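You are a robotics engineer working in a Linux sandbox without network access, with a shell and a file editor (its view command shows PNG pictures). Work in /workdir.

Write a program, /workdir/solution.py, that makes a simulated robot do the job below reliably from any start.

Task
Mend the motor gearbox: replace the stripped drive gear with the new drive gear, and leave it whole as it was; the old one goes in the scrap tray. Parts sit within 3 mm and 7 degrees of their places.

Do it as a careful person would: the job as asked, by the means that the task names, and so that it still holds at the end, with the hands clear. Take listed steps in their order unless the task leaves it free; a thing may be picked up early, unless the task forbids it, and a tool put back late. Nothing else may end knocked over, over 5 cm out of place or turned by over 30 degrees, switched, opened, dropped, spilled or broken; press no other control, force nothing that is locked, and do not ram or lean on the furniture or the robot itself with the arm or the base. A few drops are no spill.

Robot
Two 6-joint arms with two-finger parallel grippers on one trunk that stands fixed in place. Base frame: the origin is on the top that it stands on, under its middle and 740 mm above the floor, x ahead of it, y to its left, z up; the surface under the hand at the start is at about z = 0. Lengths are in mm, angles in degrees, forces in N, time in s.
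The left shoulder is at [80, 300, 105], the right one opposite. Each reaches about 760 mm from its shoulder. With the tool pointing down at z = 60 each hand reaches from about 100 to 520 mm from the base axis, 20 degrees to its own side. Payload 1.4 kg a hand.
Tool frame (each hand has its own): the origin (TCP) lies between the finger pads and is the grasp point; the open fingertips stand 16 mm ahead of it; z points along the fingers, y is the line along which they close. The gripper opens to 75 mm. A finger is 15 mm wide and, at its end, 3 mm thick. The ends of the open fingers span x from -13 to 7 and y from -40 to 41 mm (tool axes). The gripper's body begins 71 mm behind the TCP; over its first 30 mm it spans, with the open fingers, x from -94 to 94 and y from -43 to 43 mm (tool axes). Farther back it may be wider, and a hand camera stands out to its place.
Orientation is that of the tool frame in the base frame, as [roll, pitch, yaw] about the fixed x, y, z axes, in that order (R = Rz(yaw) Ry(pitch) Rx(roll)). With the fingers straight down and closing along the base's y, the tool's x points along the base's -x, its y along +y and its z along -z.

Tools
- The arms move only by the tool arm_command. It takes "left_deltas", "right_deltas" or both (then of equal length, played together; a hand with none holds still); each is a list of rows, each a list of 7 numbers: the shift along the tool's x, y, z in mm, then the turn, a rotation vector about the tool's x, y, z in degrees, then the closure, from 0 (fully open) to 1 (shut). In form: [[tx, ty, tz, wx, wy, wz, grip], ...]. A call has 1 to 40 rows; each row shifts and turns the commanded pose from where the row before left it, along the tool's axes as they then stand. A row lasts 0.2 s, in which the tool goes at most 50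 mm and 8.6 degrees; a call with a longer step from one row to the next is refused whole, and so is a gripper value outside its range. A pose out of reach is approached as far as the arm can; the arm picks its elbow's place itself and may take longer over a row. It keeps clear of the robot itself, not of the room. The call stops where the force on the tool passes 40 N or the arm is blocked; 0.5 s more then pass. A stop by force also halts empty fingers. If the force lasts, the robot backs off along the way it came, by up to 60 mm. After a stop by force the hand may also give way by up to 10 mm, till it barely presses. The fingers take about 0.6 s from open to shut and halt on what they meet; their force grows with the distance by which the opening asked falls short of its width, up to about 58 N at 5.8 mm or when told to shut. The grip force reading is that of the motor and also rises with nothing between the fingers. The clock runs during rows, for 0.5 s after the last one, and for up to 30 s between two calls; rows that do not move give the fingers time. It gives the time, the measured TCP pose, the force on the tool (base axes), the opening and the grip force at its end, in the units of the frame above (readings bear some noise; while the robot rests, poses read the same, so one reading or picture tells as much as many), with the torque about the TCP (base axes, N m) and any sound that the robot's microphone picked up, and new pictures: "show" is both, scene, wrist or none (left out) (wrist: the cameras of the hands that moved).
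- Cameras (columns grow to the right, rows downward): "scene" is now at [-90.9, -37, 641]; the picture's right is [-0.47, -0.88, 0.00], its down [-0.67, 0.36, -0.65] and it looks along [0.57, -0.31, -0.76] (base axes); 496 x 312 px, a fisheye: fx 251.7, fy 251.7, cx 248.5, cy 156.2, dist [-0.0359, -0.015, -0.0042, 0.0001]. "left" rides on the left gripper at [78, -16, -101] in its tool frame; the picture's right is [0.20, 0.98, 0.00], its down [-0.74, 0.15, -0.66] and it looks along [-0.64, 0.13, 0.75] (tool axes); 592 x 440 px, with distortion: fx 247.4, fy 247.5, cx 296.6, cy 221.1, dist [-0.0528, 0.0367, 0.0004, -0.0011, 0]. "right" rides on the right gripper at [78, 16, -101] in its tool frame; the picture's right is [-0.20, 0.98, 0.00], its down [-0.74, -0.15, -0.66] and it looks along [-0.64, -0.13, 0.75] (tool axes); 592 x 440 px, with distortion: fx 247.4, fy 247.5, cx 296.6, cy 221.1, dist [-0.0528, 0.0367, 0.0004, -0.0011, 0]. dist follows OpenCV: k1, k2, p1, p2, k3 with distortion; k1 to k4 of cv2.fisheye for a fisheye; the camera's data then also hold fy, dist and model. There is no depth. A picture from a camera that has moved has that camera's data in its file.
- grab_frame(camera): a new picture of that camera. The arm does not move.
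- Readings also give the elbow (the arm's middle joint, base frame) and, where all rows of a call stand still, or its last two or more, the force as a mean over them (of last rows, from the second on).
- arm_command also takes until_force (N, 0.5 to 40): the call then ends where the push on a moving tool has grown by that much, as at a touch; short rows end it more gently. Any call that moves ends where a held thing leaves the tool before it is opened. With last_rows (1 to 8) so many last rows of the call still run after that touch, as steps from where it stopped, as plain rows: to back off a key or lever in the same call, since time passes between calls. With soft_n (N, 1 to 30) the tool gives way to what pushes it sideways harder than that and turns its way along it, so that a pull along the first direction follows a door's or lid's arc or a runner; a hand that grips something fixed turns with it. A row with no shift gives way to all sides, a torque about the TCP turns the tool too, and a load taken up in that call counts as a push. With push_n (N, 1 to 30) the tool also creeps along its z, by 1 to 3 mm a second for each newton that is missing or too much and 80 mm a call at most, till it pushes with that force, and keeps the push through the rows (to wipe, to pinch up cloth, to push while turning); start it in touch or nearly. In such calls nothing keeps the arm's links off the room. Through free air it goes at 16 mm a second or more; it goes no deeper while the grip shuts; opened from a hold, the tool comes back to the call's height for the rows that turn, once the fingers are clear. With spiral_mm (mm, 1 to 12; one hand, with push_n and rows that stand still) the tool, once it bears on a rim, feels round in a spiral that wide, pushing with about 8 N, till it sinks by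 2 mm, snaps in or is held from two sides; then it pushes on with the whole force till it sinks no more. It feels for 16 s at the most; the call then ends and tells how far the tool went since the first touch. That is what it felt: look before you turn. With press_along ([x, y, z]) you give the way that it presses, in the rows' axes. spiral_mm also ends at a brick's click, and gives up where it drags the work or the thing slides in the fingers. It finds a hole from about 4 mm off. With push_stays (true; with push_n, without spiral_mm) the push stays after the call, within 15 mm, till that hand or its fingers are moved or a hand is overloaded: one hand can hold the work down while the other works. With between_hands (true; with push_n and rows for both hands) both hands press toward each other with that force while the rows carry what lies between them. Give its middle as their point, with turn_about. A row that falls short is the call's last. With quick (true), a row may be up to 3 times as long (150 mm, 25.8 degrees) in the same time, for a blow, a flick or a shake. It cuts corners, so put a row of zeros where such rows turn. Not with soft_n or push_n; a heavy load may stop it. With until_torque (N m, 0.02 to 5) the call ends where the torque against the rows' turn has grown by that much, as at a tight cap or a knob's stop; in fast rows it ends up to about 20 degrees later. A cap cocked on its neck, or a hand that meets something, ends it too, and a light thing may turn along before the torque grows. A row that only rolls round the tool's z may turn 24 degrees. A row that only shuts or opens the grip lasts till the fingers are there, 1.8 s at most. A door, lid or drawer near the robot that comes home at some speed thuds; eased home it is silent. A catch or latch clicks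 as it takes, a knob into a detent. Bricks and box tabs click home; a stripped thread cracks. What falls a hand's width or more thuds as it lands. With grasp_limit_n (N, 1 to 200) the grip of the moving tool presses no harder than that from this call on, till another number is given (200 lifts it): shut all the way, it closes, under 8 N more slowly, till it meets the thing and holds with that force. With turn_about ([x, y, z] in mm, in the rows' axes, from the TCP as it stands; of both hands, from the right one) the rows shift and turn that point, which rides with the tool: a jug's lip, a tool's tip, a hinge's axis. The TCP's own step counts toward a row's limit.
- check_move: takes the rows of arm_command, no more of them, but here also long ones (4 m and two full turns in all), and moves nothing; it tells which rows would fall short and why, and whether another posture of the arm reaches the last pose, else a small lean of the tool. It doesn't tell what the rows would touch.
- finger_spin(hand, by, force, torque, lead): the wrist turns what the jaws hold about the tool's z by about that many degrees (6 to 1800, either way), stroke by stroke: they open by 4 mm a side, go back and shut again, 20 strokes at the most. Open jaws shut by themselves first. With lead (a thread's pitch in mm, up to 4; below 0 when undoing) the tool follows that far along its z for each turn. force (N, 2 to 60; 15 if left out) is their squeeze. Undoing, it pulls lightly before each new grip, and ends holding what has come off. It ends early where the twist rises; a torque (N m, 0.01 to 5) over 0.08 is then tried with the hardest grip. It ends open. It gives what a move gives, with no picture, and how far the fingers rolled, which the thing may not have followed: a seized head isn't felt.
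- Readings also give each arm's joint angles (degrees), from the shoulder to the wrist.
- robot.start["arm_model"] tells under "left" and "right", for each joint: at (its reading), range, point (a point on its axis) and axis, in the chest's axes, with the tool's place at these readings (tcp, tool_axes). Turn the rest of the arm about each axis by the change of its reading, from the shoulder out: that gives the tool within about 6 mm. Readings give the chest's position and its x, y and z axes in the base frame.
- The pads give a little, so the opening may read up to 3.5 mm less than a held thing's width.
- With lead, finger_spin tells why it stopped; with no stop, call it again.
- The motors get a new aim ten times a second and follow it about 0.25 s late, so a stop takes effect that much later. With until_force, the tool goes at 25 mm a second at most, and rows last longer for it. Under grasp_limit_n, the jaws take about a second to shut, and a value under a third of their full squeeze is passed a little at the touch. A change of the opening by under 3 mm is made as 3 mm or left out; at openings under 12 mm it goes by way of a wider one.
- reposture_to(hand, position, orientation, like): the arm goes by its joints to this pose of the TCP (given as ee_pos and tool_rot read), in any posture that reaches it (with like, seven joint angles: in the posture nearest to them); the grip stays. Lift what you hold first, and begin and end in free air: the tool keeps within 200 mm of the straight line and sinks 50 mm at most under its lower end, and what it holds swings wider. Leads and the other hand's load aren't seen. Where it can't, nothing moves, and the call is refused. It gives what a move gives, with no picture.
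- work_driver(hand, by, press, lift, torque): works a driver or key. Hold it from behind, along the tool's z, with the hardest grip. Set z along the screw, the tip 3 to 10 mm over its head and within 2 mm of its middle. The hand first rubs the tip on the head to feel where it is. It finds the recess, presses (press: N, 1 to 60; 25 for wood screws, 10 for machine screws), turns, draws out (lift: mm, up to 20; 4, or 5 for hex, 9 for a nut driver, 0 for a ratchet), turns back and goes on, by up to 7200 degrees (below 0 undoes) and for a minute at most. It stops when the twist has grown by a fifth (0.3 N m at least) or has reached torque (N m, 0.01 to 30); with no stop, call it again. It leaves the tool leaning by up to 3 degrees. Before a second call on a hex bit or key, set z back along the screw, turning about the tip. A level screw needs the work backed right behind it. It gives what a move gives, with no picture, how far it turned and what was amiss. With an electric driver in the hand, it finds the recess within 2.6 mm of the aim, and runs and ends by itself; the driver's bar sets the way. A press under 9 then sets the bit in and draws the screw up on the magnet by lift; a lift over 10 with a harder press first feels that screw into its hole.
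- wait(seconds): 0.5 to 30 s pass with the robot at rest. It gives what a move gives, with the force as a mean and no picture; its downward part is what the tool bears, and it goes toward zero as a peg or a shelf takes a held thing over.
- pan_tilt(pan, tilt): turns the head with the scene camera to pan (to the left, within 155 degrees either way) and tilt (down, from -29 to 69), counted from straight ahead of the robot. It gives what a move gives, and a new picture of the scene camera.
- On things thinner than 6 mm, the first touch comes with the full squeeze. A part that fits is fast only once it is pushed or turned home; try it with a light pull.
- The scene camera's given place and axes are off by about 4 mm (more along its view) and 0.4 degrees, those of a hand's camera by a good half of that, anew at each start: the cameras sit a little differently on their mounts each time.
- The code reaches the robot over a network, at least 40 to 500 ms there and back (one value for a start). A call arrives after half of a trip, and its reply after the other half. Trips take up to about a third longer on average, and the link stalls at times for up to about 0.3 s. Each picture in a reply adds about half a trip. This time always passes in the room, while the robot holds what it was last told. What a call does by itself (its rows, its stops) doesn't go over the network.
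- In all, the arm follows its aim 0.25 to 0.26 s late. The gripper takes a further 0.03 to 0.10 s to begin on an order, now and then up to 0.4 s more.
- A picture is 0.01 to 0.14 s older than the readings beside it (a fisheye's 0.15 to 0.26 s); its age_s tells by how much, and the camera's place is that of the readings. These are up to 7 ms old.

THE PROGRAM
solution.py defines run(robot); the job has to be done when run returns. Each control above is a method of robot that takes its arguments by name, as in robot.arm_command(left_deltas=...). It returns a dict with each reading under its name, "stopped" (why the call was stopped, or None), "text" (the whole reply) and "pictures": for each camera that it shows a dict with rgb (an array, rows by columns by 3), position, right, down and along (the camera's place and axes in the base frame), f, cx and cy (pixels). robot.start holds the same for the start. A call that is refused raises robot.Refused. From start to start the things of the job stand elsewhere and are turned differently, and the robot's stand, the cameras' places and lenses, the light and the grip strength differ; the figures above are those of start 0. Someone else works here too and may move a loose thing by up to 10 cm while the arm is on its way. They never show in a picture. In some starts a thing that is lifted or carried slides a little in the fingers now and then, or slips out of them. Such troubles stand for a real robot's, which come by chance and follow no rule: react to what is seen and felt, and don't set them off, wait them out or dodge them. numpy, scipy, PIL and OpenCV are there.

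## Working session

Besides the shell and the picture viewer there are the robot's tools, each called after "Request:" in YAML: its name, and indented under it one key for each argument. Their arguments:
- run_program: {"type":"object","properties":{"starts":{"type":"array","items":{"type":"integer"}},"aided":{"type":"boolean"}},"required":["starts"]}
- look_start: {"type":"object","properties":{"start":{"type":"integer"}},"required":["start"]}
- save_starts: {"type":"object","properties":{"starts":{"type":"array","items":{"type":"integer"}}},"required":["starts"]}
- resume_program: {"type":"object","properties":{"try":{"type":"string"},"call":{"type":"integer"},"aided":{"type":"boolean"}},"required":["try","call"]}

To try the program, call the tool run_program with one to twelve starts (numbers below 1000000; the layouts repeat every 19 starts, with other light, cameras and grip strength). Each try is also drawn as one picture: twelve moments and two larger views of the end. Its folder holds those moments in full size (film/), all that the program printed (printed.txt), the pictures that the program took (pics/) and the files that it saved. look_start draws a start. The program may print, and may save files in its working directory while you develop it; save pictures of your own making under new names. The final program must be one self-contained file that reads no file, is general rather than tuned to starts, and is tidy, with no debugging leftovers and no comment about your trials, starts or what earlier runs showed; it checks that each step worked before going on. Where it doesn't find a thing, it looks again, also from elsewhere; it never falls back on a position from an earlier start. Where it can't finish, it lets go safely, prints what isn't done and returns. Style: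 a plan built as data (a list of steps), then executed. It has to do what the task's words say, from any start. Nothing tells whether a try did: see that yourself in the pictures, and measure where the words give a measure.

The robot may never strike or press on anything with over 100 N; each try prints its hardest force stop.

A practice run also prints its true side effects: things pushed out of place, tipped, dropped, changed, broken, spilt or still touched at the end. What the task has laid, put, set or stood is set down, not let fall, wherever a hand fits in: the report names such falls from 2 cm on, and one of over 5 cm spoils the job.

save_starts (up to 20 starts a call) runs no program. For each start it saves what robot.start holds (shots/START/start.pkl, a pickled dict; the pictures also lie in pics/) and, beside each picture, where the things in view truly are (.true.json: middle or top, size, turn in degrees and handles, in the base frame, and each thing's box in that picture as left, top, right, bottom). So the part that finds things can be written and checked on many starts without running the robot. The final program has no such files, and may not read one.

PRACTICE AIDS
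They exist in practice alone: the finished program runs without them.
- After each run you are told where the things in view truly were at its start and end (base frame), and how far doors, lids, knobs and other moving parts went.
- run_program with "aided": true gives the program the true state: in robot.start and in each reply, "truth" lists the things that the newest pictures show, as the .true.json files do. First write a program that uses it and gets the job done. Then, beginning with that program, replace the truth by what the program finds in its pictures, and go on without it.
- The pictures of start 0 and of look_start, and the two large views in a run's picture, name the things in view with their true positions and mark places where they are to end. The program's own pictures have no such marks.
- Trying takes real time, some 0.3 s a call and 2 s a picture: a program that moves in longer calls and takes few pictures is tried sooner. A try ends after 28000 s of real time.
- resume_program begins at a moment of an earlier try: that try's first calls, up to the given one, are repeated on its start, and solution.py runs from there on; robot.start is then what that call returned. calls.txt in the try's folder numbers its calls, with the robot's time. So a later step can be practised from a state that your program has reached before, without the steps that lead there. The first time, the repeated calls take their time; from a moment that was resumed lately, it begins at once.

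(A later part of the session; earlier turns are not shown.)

View /workdir/runs/006_start5/film.png

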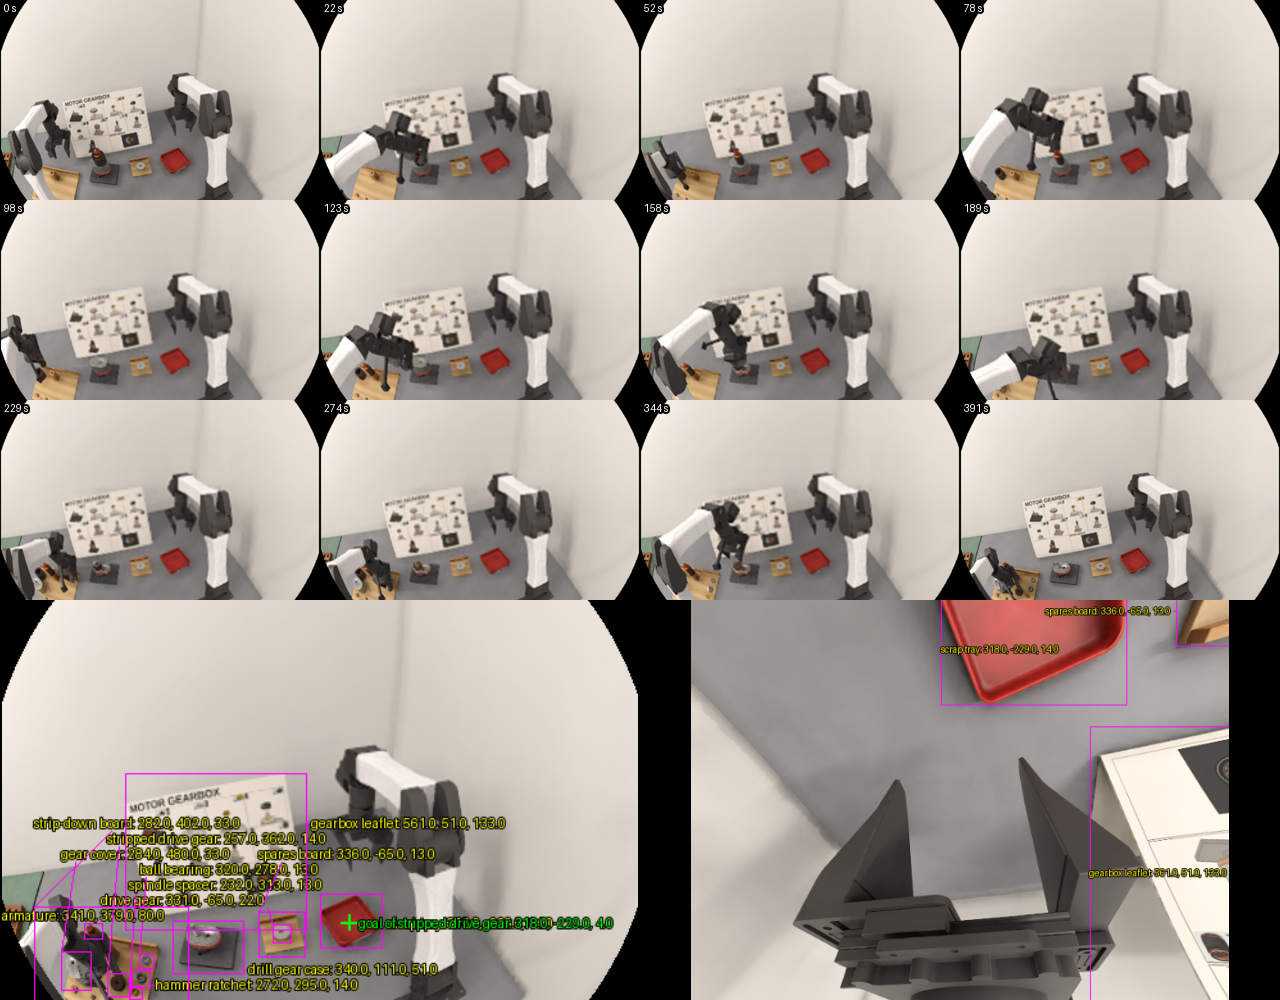

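```bash
cd /workdir; cat runs/006_start5/printed.txt | head -20; grep -v '^  #' runs/006_start5/notes.txt | cut -c1-220 | sed -n 1,70p
```

```text
mount True True
LOOK 1 board q 0.92 board 1202 0.98 rest 312 0.70 moved [-2.72 -1.62 -1.1   0.21  1.6  -1.21] held 
   servo err [ 0.82 -0.04 -1.2   0.05  0.13 -0.28] servo [ 0.21  0.45  0.52  0.36  0.29  0.3  -0.1  -0.17 -0.03  0.12 -0.03  0.08  0.  ]
LOOK 2 over q 0.92 case 336 0.88 cover 80 0.80 coil 449 0.92 armature 69 0.83 new gear 116 0.69 board 593 0.98 spares 292 0.96 moved [ 0.38  1.7   0.24  0.64 -0.35 -0.36] held 
   servo err [-0.88  0.51  0.83  0.01 -0.26 -0.12] servo [ 0.2   0.44  0.51  0.37  0.29  0.29 -0.17  0.11 -0.1   0.05 -0.04  0.12  0.  ]
LOOK 4 over coil q 0.81 case 49 0.91 cover 126 0.93 coil 731 0.70 armature 119 0.90 new gear 206 0.69 spares 375 0.97 moved [-0.04  0.88  0.17  0.25 -0.19  0.16] held 
   servo err [-0.87  0.22 -0.38  0.45  0.08 -0.13] servo [ 0.14  0.4   0.52  0.38  0.28  0.23 -0.2  -0.13  0.06 -0.32 -0.08  0.08  0.  ]
LOOK 5 at coil q 0.79 case 307 0.71 cover 126 0.79 coil 688 0.78 armature 28 0.60 new gear 178 0.60 spares 421 0.97 moved [-0.98  0.05 -0.11  0.18  0.11 -0.08] held 
   servo err [-0.18  0.05 -0.73 -0.09 -0.23  0.09] servo [ 0.15  0.39  0.5   0.37  0.29  0.23 -0.22  0.01 -0.27 -0.02 -0.18  0.08  0.  ]
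LOOK 6 settle q 0.75 case 290 0.64 cover 127 0.69 coil 692 0.73 armature 28 0.60 new gear 180 0.59 spares 423 0.97 moved [ 0.01  0.06 -0.04  0.   -0.03  0.05] held 
   servo err [-0.13  0.18 -0.17 -0.17  0.17  0.04] servo [ 0.14  0.39  0.51  0.36  0.28  0.23 -0.18  0.02 -0.29 -0.03 -0.11  0.07  0.  ]
   settled [-0.09  0.26 -0.22 -0.17  0.14  0.08]
grip 54.3
LOOK 7 held q 0.79 case 284 0.65 cover 127 0.93 coil 691 0.76 armature 28 0.60 new gear 180 0.60 spares 424 0.97 moved [ 0.1   0.3   0.13  0.05 -0.06  0.03] held [ 0.44  0.01  0.14  0.09 -0.36  0.  ]
LOOK 8 lifting q 0.73 case 79 0.77 cover 237 0.61 coil 783 0.70 armature 111 0.43 new gear 200 0.62 spares 407 0.98 moved [-0.37  0.41 -0.49  0.15  0.06  0.01] held [ 0.42  0.01  0.07  0.02 -0.36  0.  ]
   servo err [ 0.94 -1.23  1.52 -0.33  0.01  0.25] servo [ 0.14  0.38  0.49  0.36  0.29  0.23 -0.18 -0.06  0.07 -0.09 -0.1   0.05  4.1 ]
LOOK 9 lifted q 0.75 case 19 1.00 cover 180 0.48 coil 792 0.78 armature 284 0.57 new gear 173 0.81 spares 330 0.96 moved [ 0.07 -0.24  0.06  0.03 -0.05 -0.09] held [ 0.46  0.02  0.11 -0.19 -0.34 -0.  ]
   servo err [ 0.53 -0.39  0.18 -0.23 -0.11  0.22] servo [ 0.14  0.38  0.49  0.36  0.28  0.24 -0.18 -0.03 -0.05  0.03 -0.1  -0.05  4.04]
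LOOK 10 over q 0.89 coil 792 0.83 board 696 1.00 rest 390 0.83 moved [-0.69 -1.32 -1.35 -0.55 -0.01  0.45] held [ 0.47  0.02  0.04 -0.13 -0.38 -0.  ]
   servo err [-1.47 -0.34  1.15 -0.2  -0.03  0.25] servo [ 0.14  0.39  0.49  0.39  0.3   0.23 -0.16  0.12 -0.04 -0.33 -0.08 -0.09  4.02]
LOOK 11 hover q 0.86 coil 793 0.71 board 700 1.00 rest 187 0.91 moved [-0.63 -0.59 -0.37 -0.31  0.03  0.23] held [ 0.49  0.   -0.01 -0.06 -0.41 -0.  ]
   servo err [-0.12  0.17 -0.5   0.33 -0.06 -0.18] servo [ 0.14  0.39  0.48  0.38  0.28  0.23 -0.18  0.18 -0.27 -0.06 -0.13 -0.07  4.  ]
LOOK 12 settle q 0.84 coil 793 0.70 board 683 0.97 rest 190 0.95 moved [-0.24 -0.11 -0.3  -0.03  0.03  0.01] held [ 0.49 -0.01 -0.01 -0.03 -0.41 -0.  ]
   servo err [-0.87 -0.66 -1.43 -0.13  0.23  0.04] servo [ 0.14  0.39  0.5   0.38  0.28  0.23 -0.18  0.14 -0.35 -0.08 -0.13 -0.08  4.  ]
LOOK 13 settle q 0.85 coil 793 0.70 board 720 1.00 rest 177 0.95 moved [-0.04  0.1   0.    0.01 -0.    0.02] held [ 0.5  -0.01 -0.01 -0.03 -0.42 -0.  ]
   servo err [ 0.85  0.44  0.96  0.09 -0.22  0.07] servo [ 0.14  0.39  0.49  0.38  0.28  0.23 -0.18  0.14 -0.32 -0.08 -0.13 -0.08  4.  ]
LOOK 14 settle q 0.85 coil 793 0.70 board 698 1.00 rest 192 0.91 moved [-0.22  0.31 -0.17 -0.03 -0.03  0.09] held [ 0.5  -0.02 -0.   -0.02 -0.42 -0.  ]
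   servo err [-0.52 -0.99 -0.52  0.    0.28 -0.15] servo [ 0.14  0.39  0.49  0.36  0.28  0.23 -0.19  0.14 -0.32 -0.18 -0.14 -0.07  3.99]
   settled [-0.78 -0.68 -0.69 -0.03  0.24 -0.06]
LOOK 15 down q 0.90 coil 794 0.80 board 687 1.00 rest 174 0.97 moved [ 0.69 -0.68  0.89  0.02 -0.14 -0.13] held [ 0.5   0.01  0.05  0.02 -0.43  0.  ]
   servo err [-0.52 -0.08 -0.73 -0.07  0.04 -0.01] servo [ 0.14  0.39  0.49  0.36  0.28  0.23 -0.19  0.14 -0.32 -0.18 -0.14 -0.07  3.99]
seat err [ 0.27 -0.79  0.22 -0.03 -0.12 -0.14]
LOOK 16 released q 0.91 coil 802 0.82 board 686 0.99 rest 178 0.97 moved [-0.1  -0.68 -0.31 -0.11  0.05 -0.07] held 
LOOK 17 left q 0.81 coil 832 0.63 board 743 0.99 rest 87 1.00 moved [-0.51  0.24 -0.37 -0.02  0.14  0.01] held 
   servo err [ 3.17  0.86  0.73  0.23 -0.25 -0.03] servo [ 0.14  0.43  0.49  0.37  0.28  0.22 -0.21 -0.08 -0.07  0.04 -0.15 -0.08  0.  ]
LOOK 18 survey q 0.77 case 258 0.67 cover 155 0.69 armature 210 0.52 new gear 157 0.68 board 240 0.95 spares 338 0.96 moved [ 1.09  1.07  0.83  0.23 -0.4  -0.09] held 
   servo err [ 1.84 -0.03  0.4  -0.33 -0.25 -0.23] servo [ 0.15  0.43  0.49  0.37  0.24  0.21  0.11 -0.07 -0.13  0.27  0.09  0.12  0.  ]
LOOK 19 survey q 0.87 case 359 0.82 cover 132 0.91 armature 241 0.56 new gear 197 0.67 board 534 0.98 rest 266 0.91 spares 479 0.99 moved [-0.12 -0.23 -0.27  0.1   0.03 -0.28] held 
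   servo err [-1.42 -0.42 -1.64 -0.    0.14  0.05] servo [ 0.15  0.43  0.47  0.37  0.23  0.2  -0.1  -0.06 -0.34  0.28 -0.05 -0.09  0.  ]
LOOK 20 survey q 0.83 case 322 0.96 cover 135 0.83 armature 188 0.49 new gear 32 0.77 spares 120 1.00 moved [ 0.99  0.4   0.62  0.03 -0.27 -0.02] held 
   servo err [0.41 0.3  1.19 0.03 0.18 0.29] servo [ 0.15  0.43  0.45  0.37  0.23  0.2  -0.09 -0.24 -0.01  0.01 -0.07 -0.12  0.  ]
LOOK 21 survey q 0.80 case 263 0.64 cover 150 0.83 armature 166 0.44 new gear 140 0.70 board 348 0.96 spares 333 0.98 moved [-0.26  0.63  0.33  0.1  -0.07 -0.08] held 
   servo err [-0.57 -0.61  0.02 -0.13 -0.11 -0.3 ] servo [ 0.15  0.43  0.46  0.37  0.23  0.21 -0.13 -0.14 -0.11  0.1  -0.02  0.07  0.  ]
LOOK 22 over armature q 0.79 case 70 0.87 cover 228 0.76 armature 285 0.60 new gear 198 0.71 spares 398 0.98 moved [ 0.05  0.32  0.2   0.08 -0.09  0.08] held 
   servo err [ 0.09  0.46  0.43  0.05 -0.01  0.45] servo [ 0.15  0.43  0.46  0.37  0.23  0.21 -0.12 -0.12  0.02  0.03 -0.04  0.04  0.  ]
LOOK 23 at armature q 0.74 case 311 0.83 cover 235 0.59 armature 236 0.42 new gear 177 0.62 spares 418 0.98 moved [-0.4  -0.32  0.05  0.1  -0.05 -0.15] held 
   servo err [-0.26  0.37 -0.95  0.21  0.27  0.09] servo [ 0.15  0.45  0.46  0.38  0.24  0.21 -0.12 -0.23  0.11 -0.14 -0.09  0.02  0.  ]
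LOOK 24 settle q 0.75 case 292 0.89 cover 237 0.59 armature 242 0.43 new gear 178 0.64 spares 421 0.98 moved [-0.34 -0.32  0.05  0.08 -0.05 -0.07] held 
   servo err [ 0.22 -0.01 -0.58 -0.09 -0.1   0.  ] servo [ 0.15  0.44  0.46  0.37  0.24  0.21 -0.12 -0.19 -0.01  0.01 -0.09  0.02  0.  ]
   settled [-0.09 -0.34 -0.53 -0.03 -0.13 -0.07]
grip 34.1
LOOK 25 held q 0.79 case 292 0.90 cover 243 0.65 armature 157 0.49 new gear 178 0.63 spares 420 0.98 moved [-0.1   0.04  0.2  -0.01 -0.01  0.01] held [ 0.69  1.35  1.49 -3.13  1.31  0.02]
LOOK 26 lifting q 0.70 case 174 0.83 cover 287 0.43 armature 196 0.43 new gear 186 0.64 spares 429 0.98 moved [-0.27  0.07 -0.05  0.08  0.01 -0.03] held [ 0.71  1.51  1.36 -3.2   1.71  0.01]
   servo err [-0.51  1.08 -1.57  0.06  0.32 -0.01] servo [ 0.15  0.44  0.46  0.37  0.24  0.21 -0.11 -0.17 -0.17  0.01 -0.08  0.03  2.63]
LOOK 27 lifted q 0.69 case 74 0.83 cover 300 0.46 armature 230 0.43 new gear 196 0.71 spares 409 0.97 moved [ 0.25  0.51  0.26  0.05 -0.07  0.11] held [ 0.64  1.62  1.26 -3.32  1.83  0.02]
   servo err [-0.64 -0.13 -1.19 -0.21  0.04  0.17] servo [ 0.14  0.45  0.47  0.37  0.24  0.2  -0.15 -0.07 -0.61  0.2  -0.06 -0.09  2.5 ]
LOOK 28 over q 0.81 coil 573 0.69 armature 213 0.47 board 670 1.00 rest 249 0.89 moved [-0.06 -1.35  0.02 -0.26 -0.02 -0.07] held [ 0.61  1.75  1.16 -3.44  1.9   0.02]
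   servo err [-1.32 -0.21  0.38 -0.12  0.19 -0.19] servo [ 0.14  0.45  0.48  0.4   0.24  0.18 -0.09  0.04 -0.47 -0.07 -0.04  0.04  2.59]
LOOK 29 hover q 0.84 coil 577 0.74 armature 232 0.49 board 746 1.00 rest 320 0.90 moved [-0.32 -0.52 -0.11 -0.12  0.05 -0.02] held [ 0.63  1.8   0.98 -3.72  1.92  0.02]
   servo err [0.18 0.95 1.06 0.07 0.1  0.18] servo [ 0.14  0.45  0.48  0.4   0.24  0.18 -0.09 -0.05 -0.19 -0.26 -0.07  0.04  2.62]
LOOK 30 settle q 0.84 coil 575 0.74 armature 231 0.52 board 745 1.00 rest 321 0.90 moved [-0.16  0.44 -0.16 -0.06  0.    0.15] held [ 0.65  1.96  0.77 -3.99  1.96  0.02]
   servo err [-0.38  0.34 -0.07  0.26  0.2   0.15] servo [ 0.13  0.46  0.48  0.4   0.23  0.18 -0.2  -0.07 -0.15 -0.32 -0.09  0.04  2.63]
LOOK 31 settle q 0.83 coil 578 0.72 armature 229 0.53 board 743 0.99 rest 321 0.90 moved [ 0.01 -0.26 -0.08 -0.06 -0.02 -0.05] held [ 0.69  2.12  0.54 -4.25  1.99  0.02]
   servo err [ 0.35 -0.01 -0.81 -0.09  0.08 -0.14] servo [ 0.13  0.46  0.48  0.4   0.22  0.18 -0.19 -0.12 -0.18 -0.28  0.01  0.08  2.62]
LOOK 32 settle q 0.85 coil 574 0.76 armature 231 0.55 board 718 0.99 rest 320 0.90 moved [ 0.02  0.05  0.01 -0.05 -0.03  0.05] held [ 0.72  2.25  0.32 -4.5   2.06  0.02]
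   servo err [-0.24  0.29 -0.54  0.21  0.11  0.11] servo [ 0.12  0.46  0.48  0.4   0.21  0.18 -0.24 -0.12 -0.23 -0.28 -0.1   0.04  2.62]
   settled [ 0.31  0.51 -0.67  0.08  0.32  0.17]
LOOK 33 in q 0.87 coil 570 0.80 armature 211 0.55 board 762 0.99 rest 356 0.90 moved [-0.21 -0.28 -0.15 -0.05  0.06 -0.05] held [ 0.81  2.35  0.15 -4.7   2.08  0.03]
   servo err [ 0.08  0.36  1.37  0.04 -0.04  0.15] servo [ 0.12  0.46  0.48  0.4   0.21  0.18 -0.24 -0.13 -0.06 -0.42 -0.13  0.    2.63]
LOOK 34 down q 0.88 coil 584 0.83 armature 154 0.62 board 884 0.98 rest 357 0.84 moved [ 0.52 -0.81  0.81 -0.07 -0.15 -0.16] held [ 0.84  2.44  0.03 -4.91  2.12  0.03]
```

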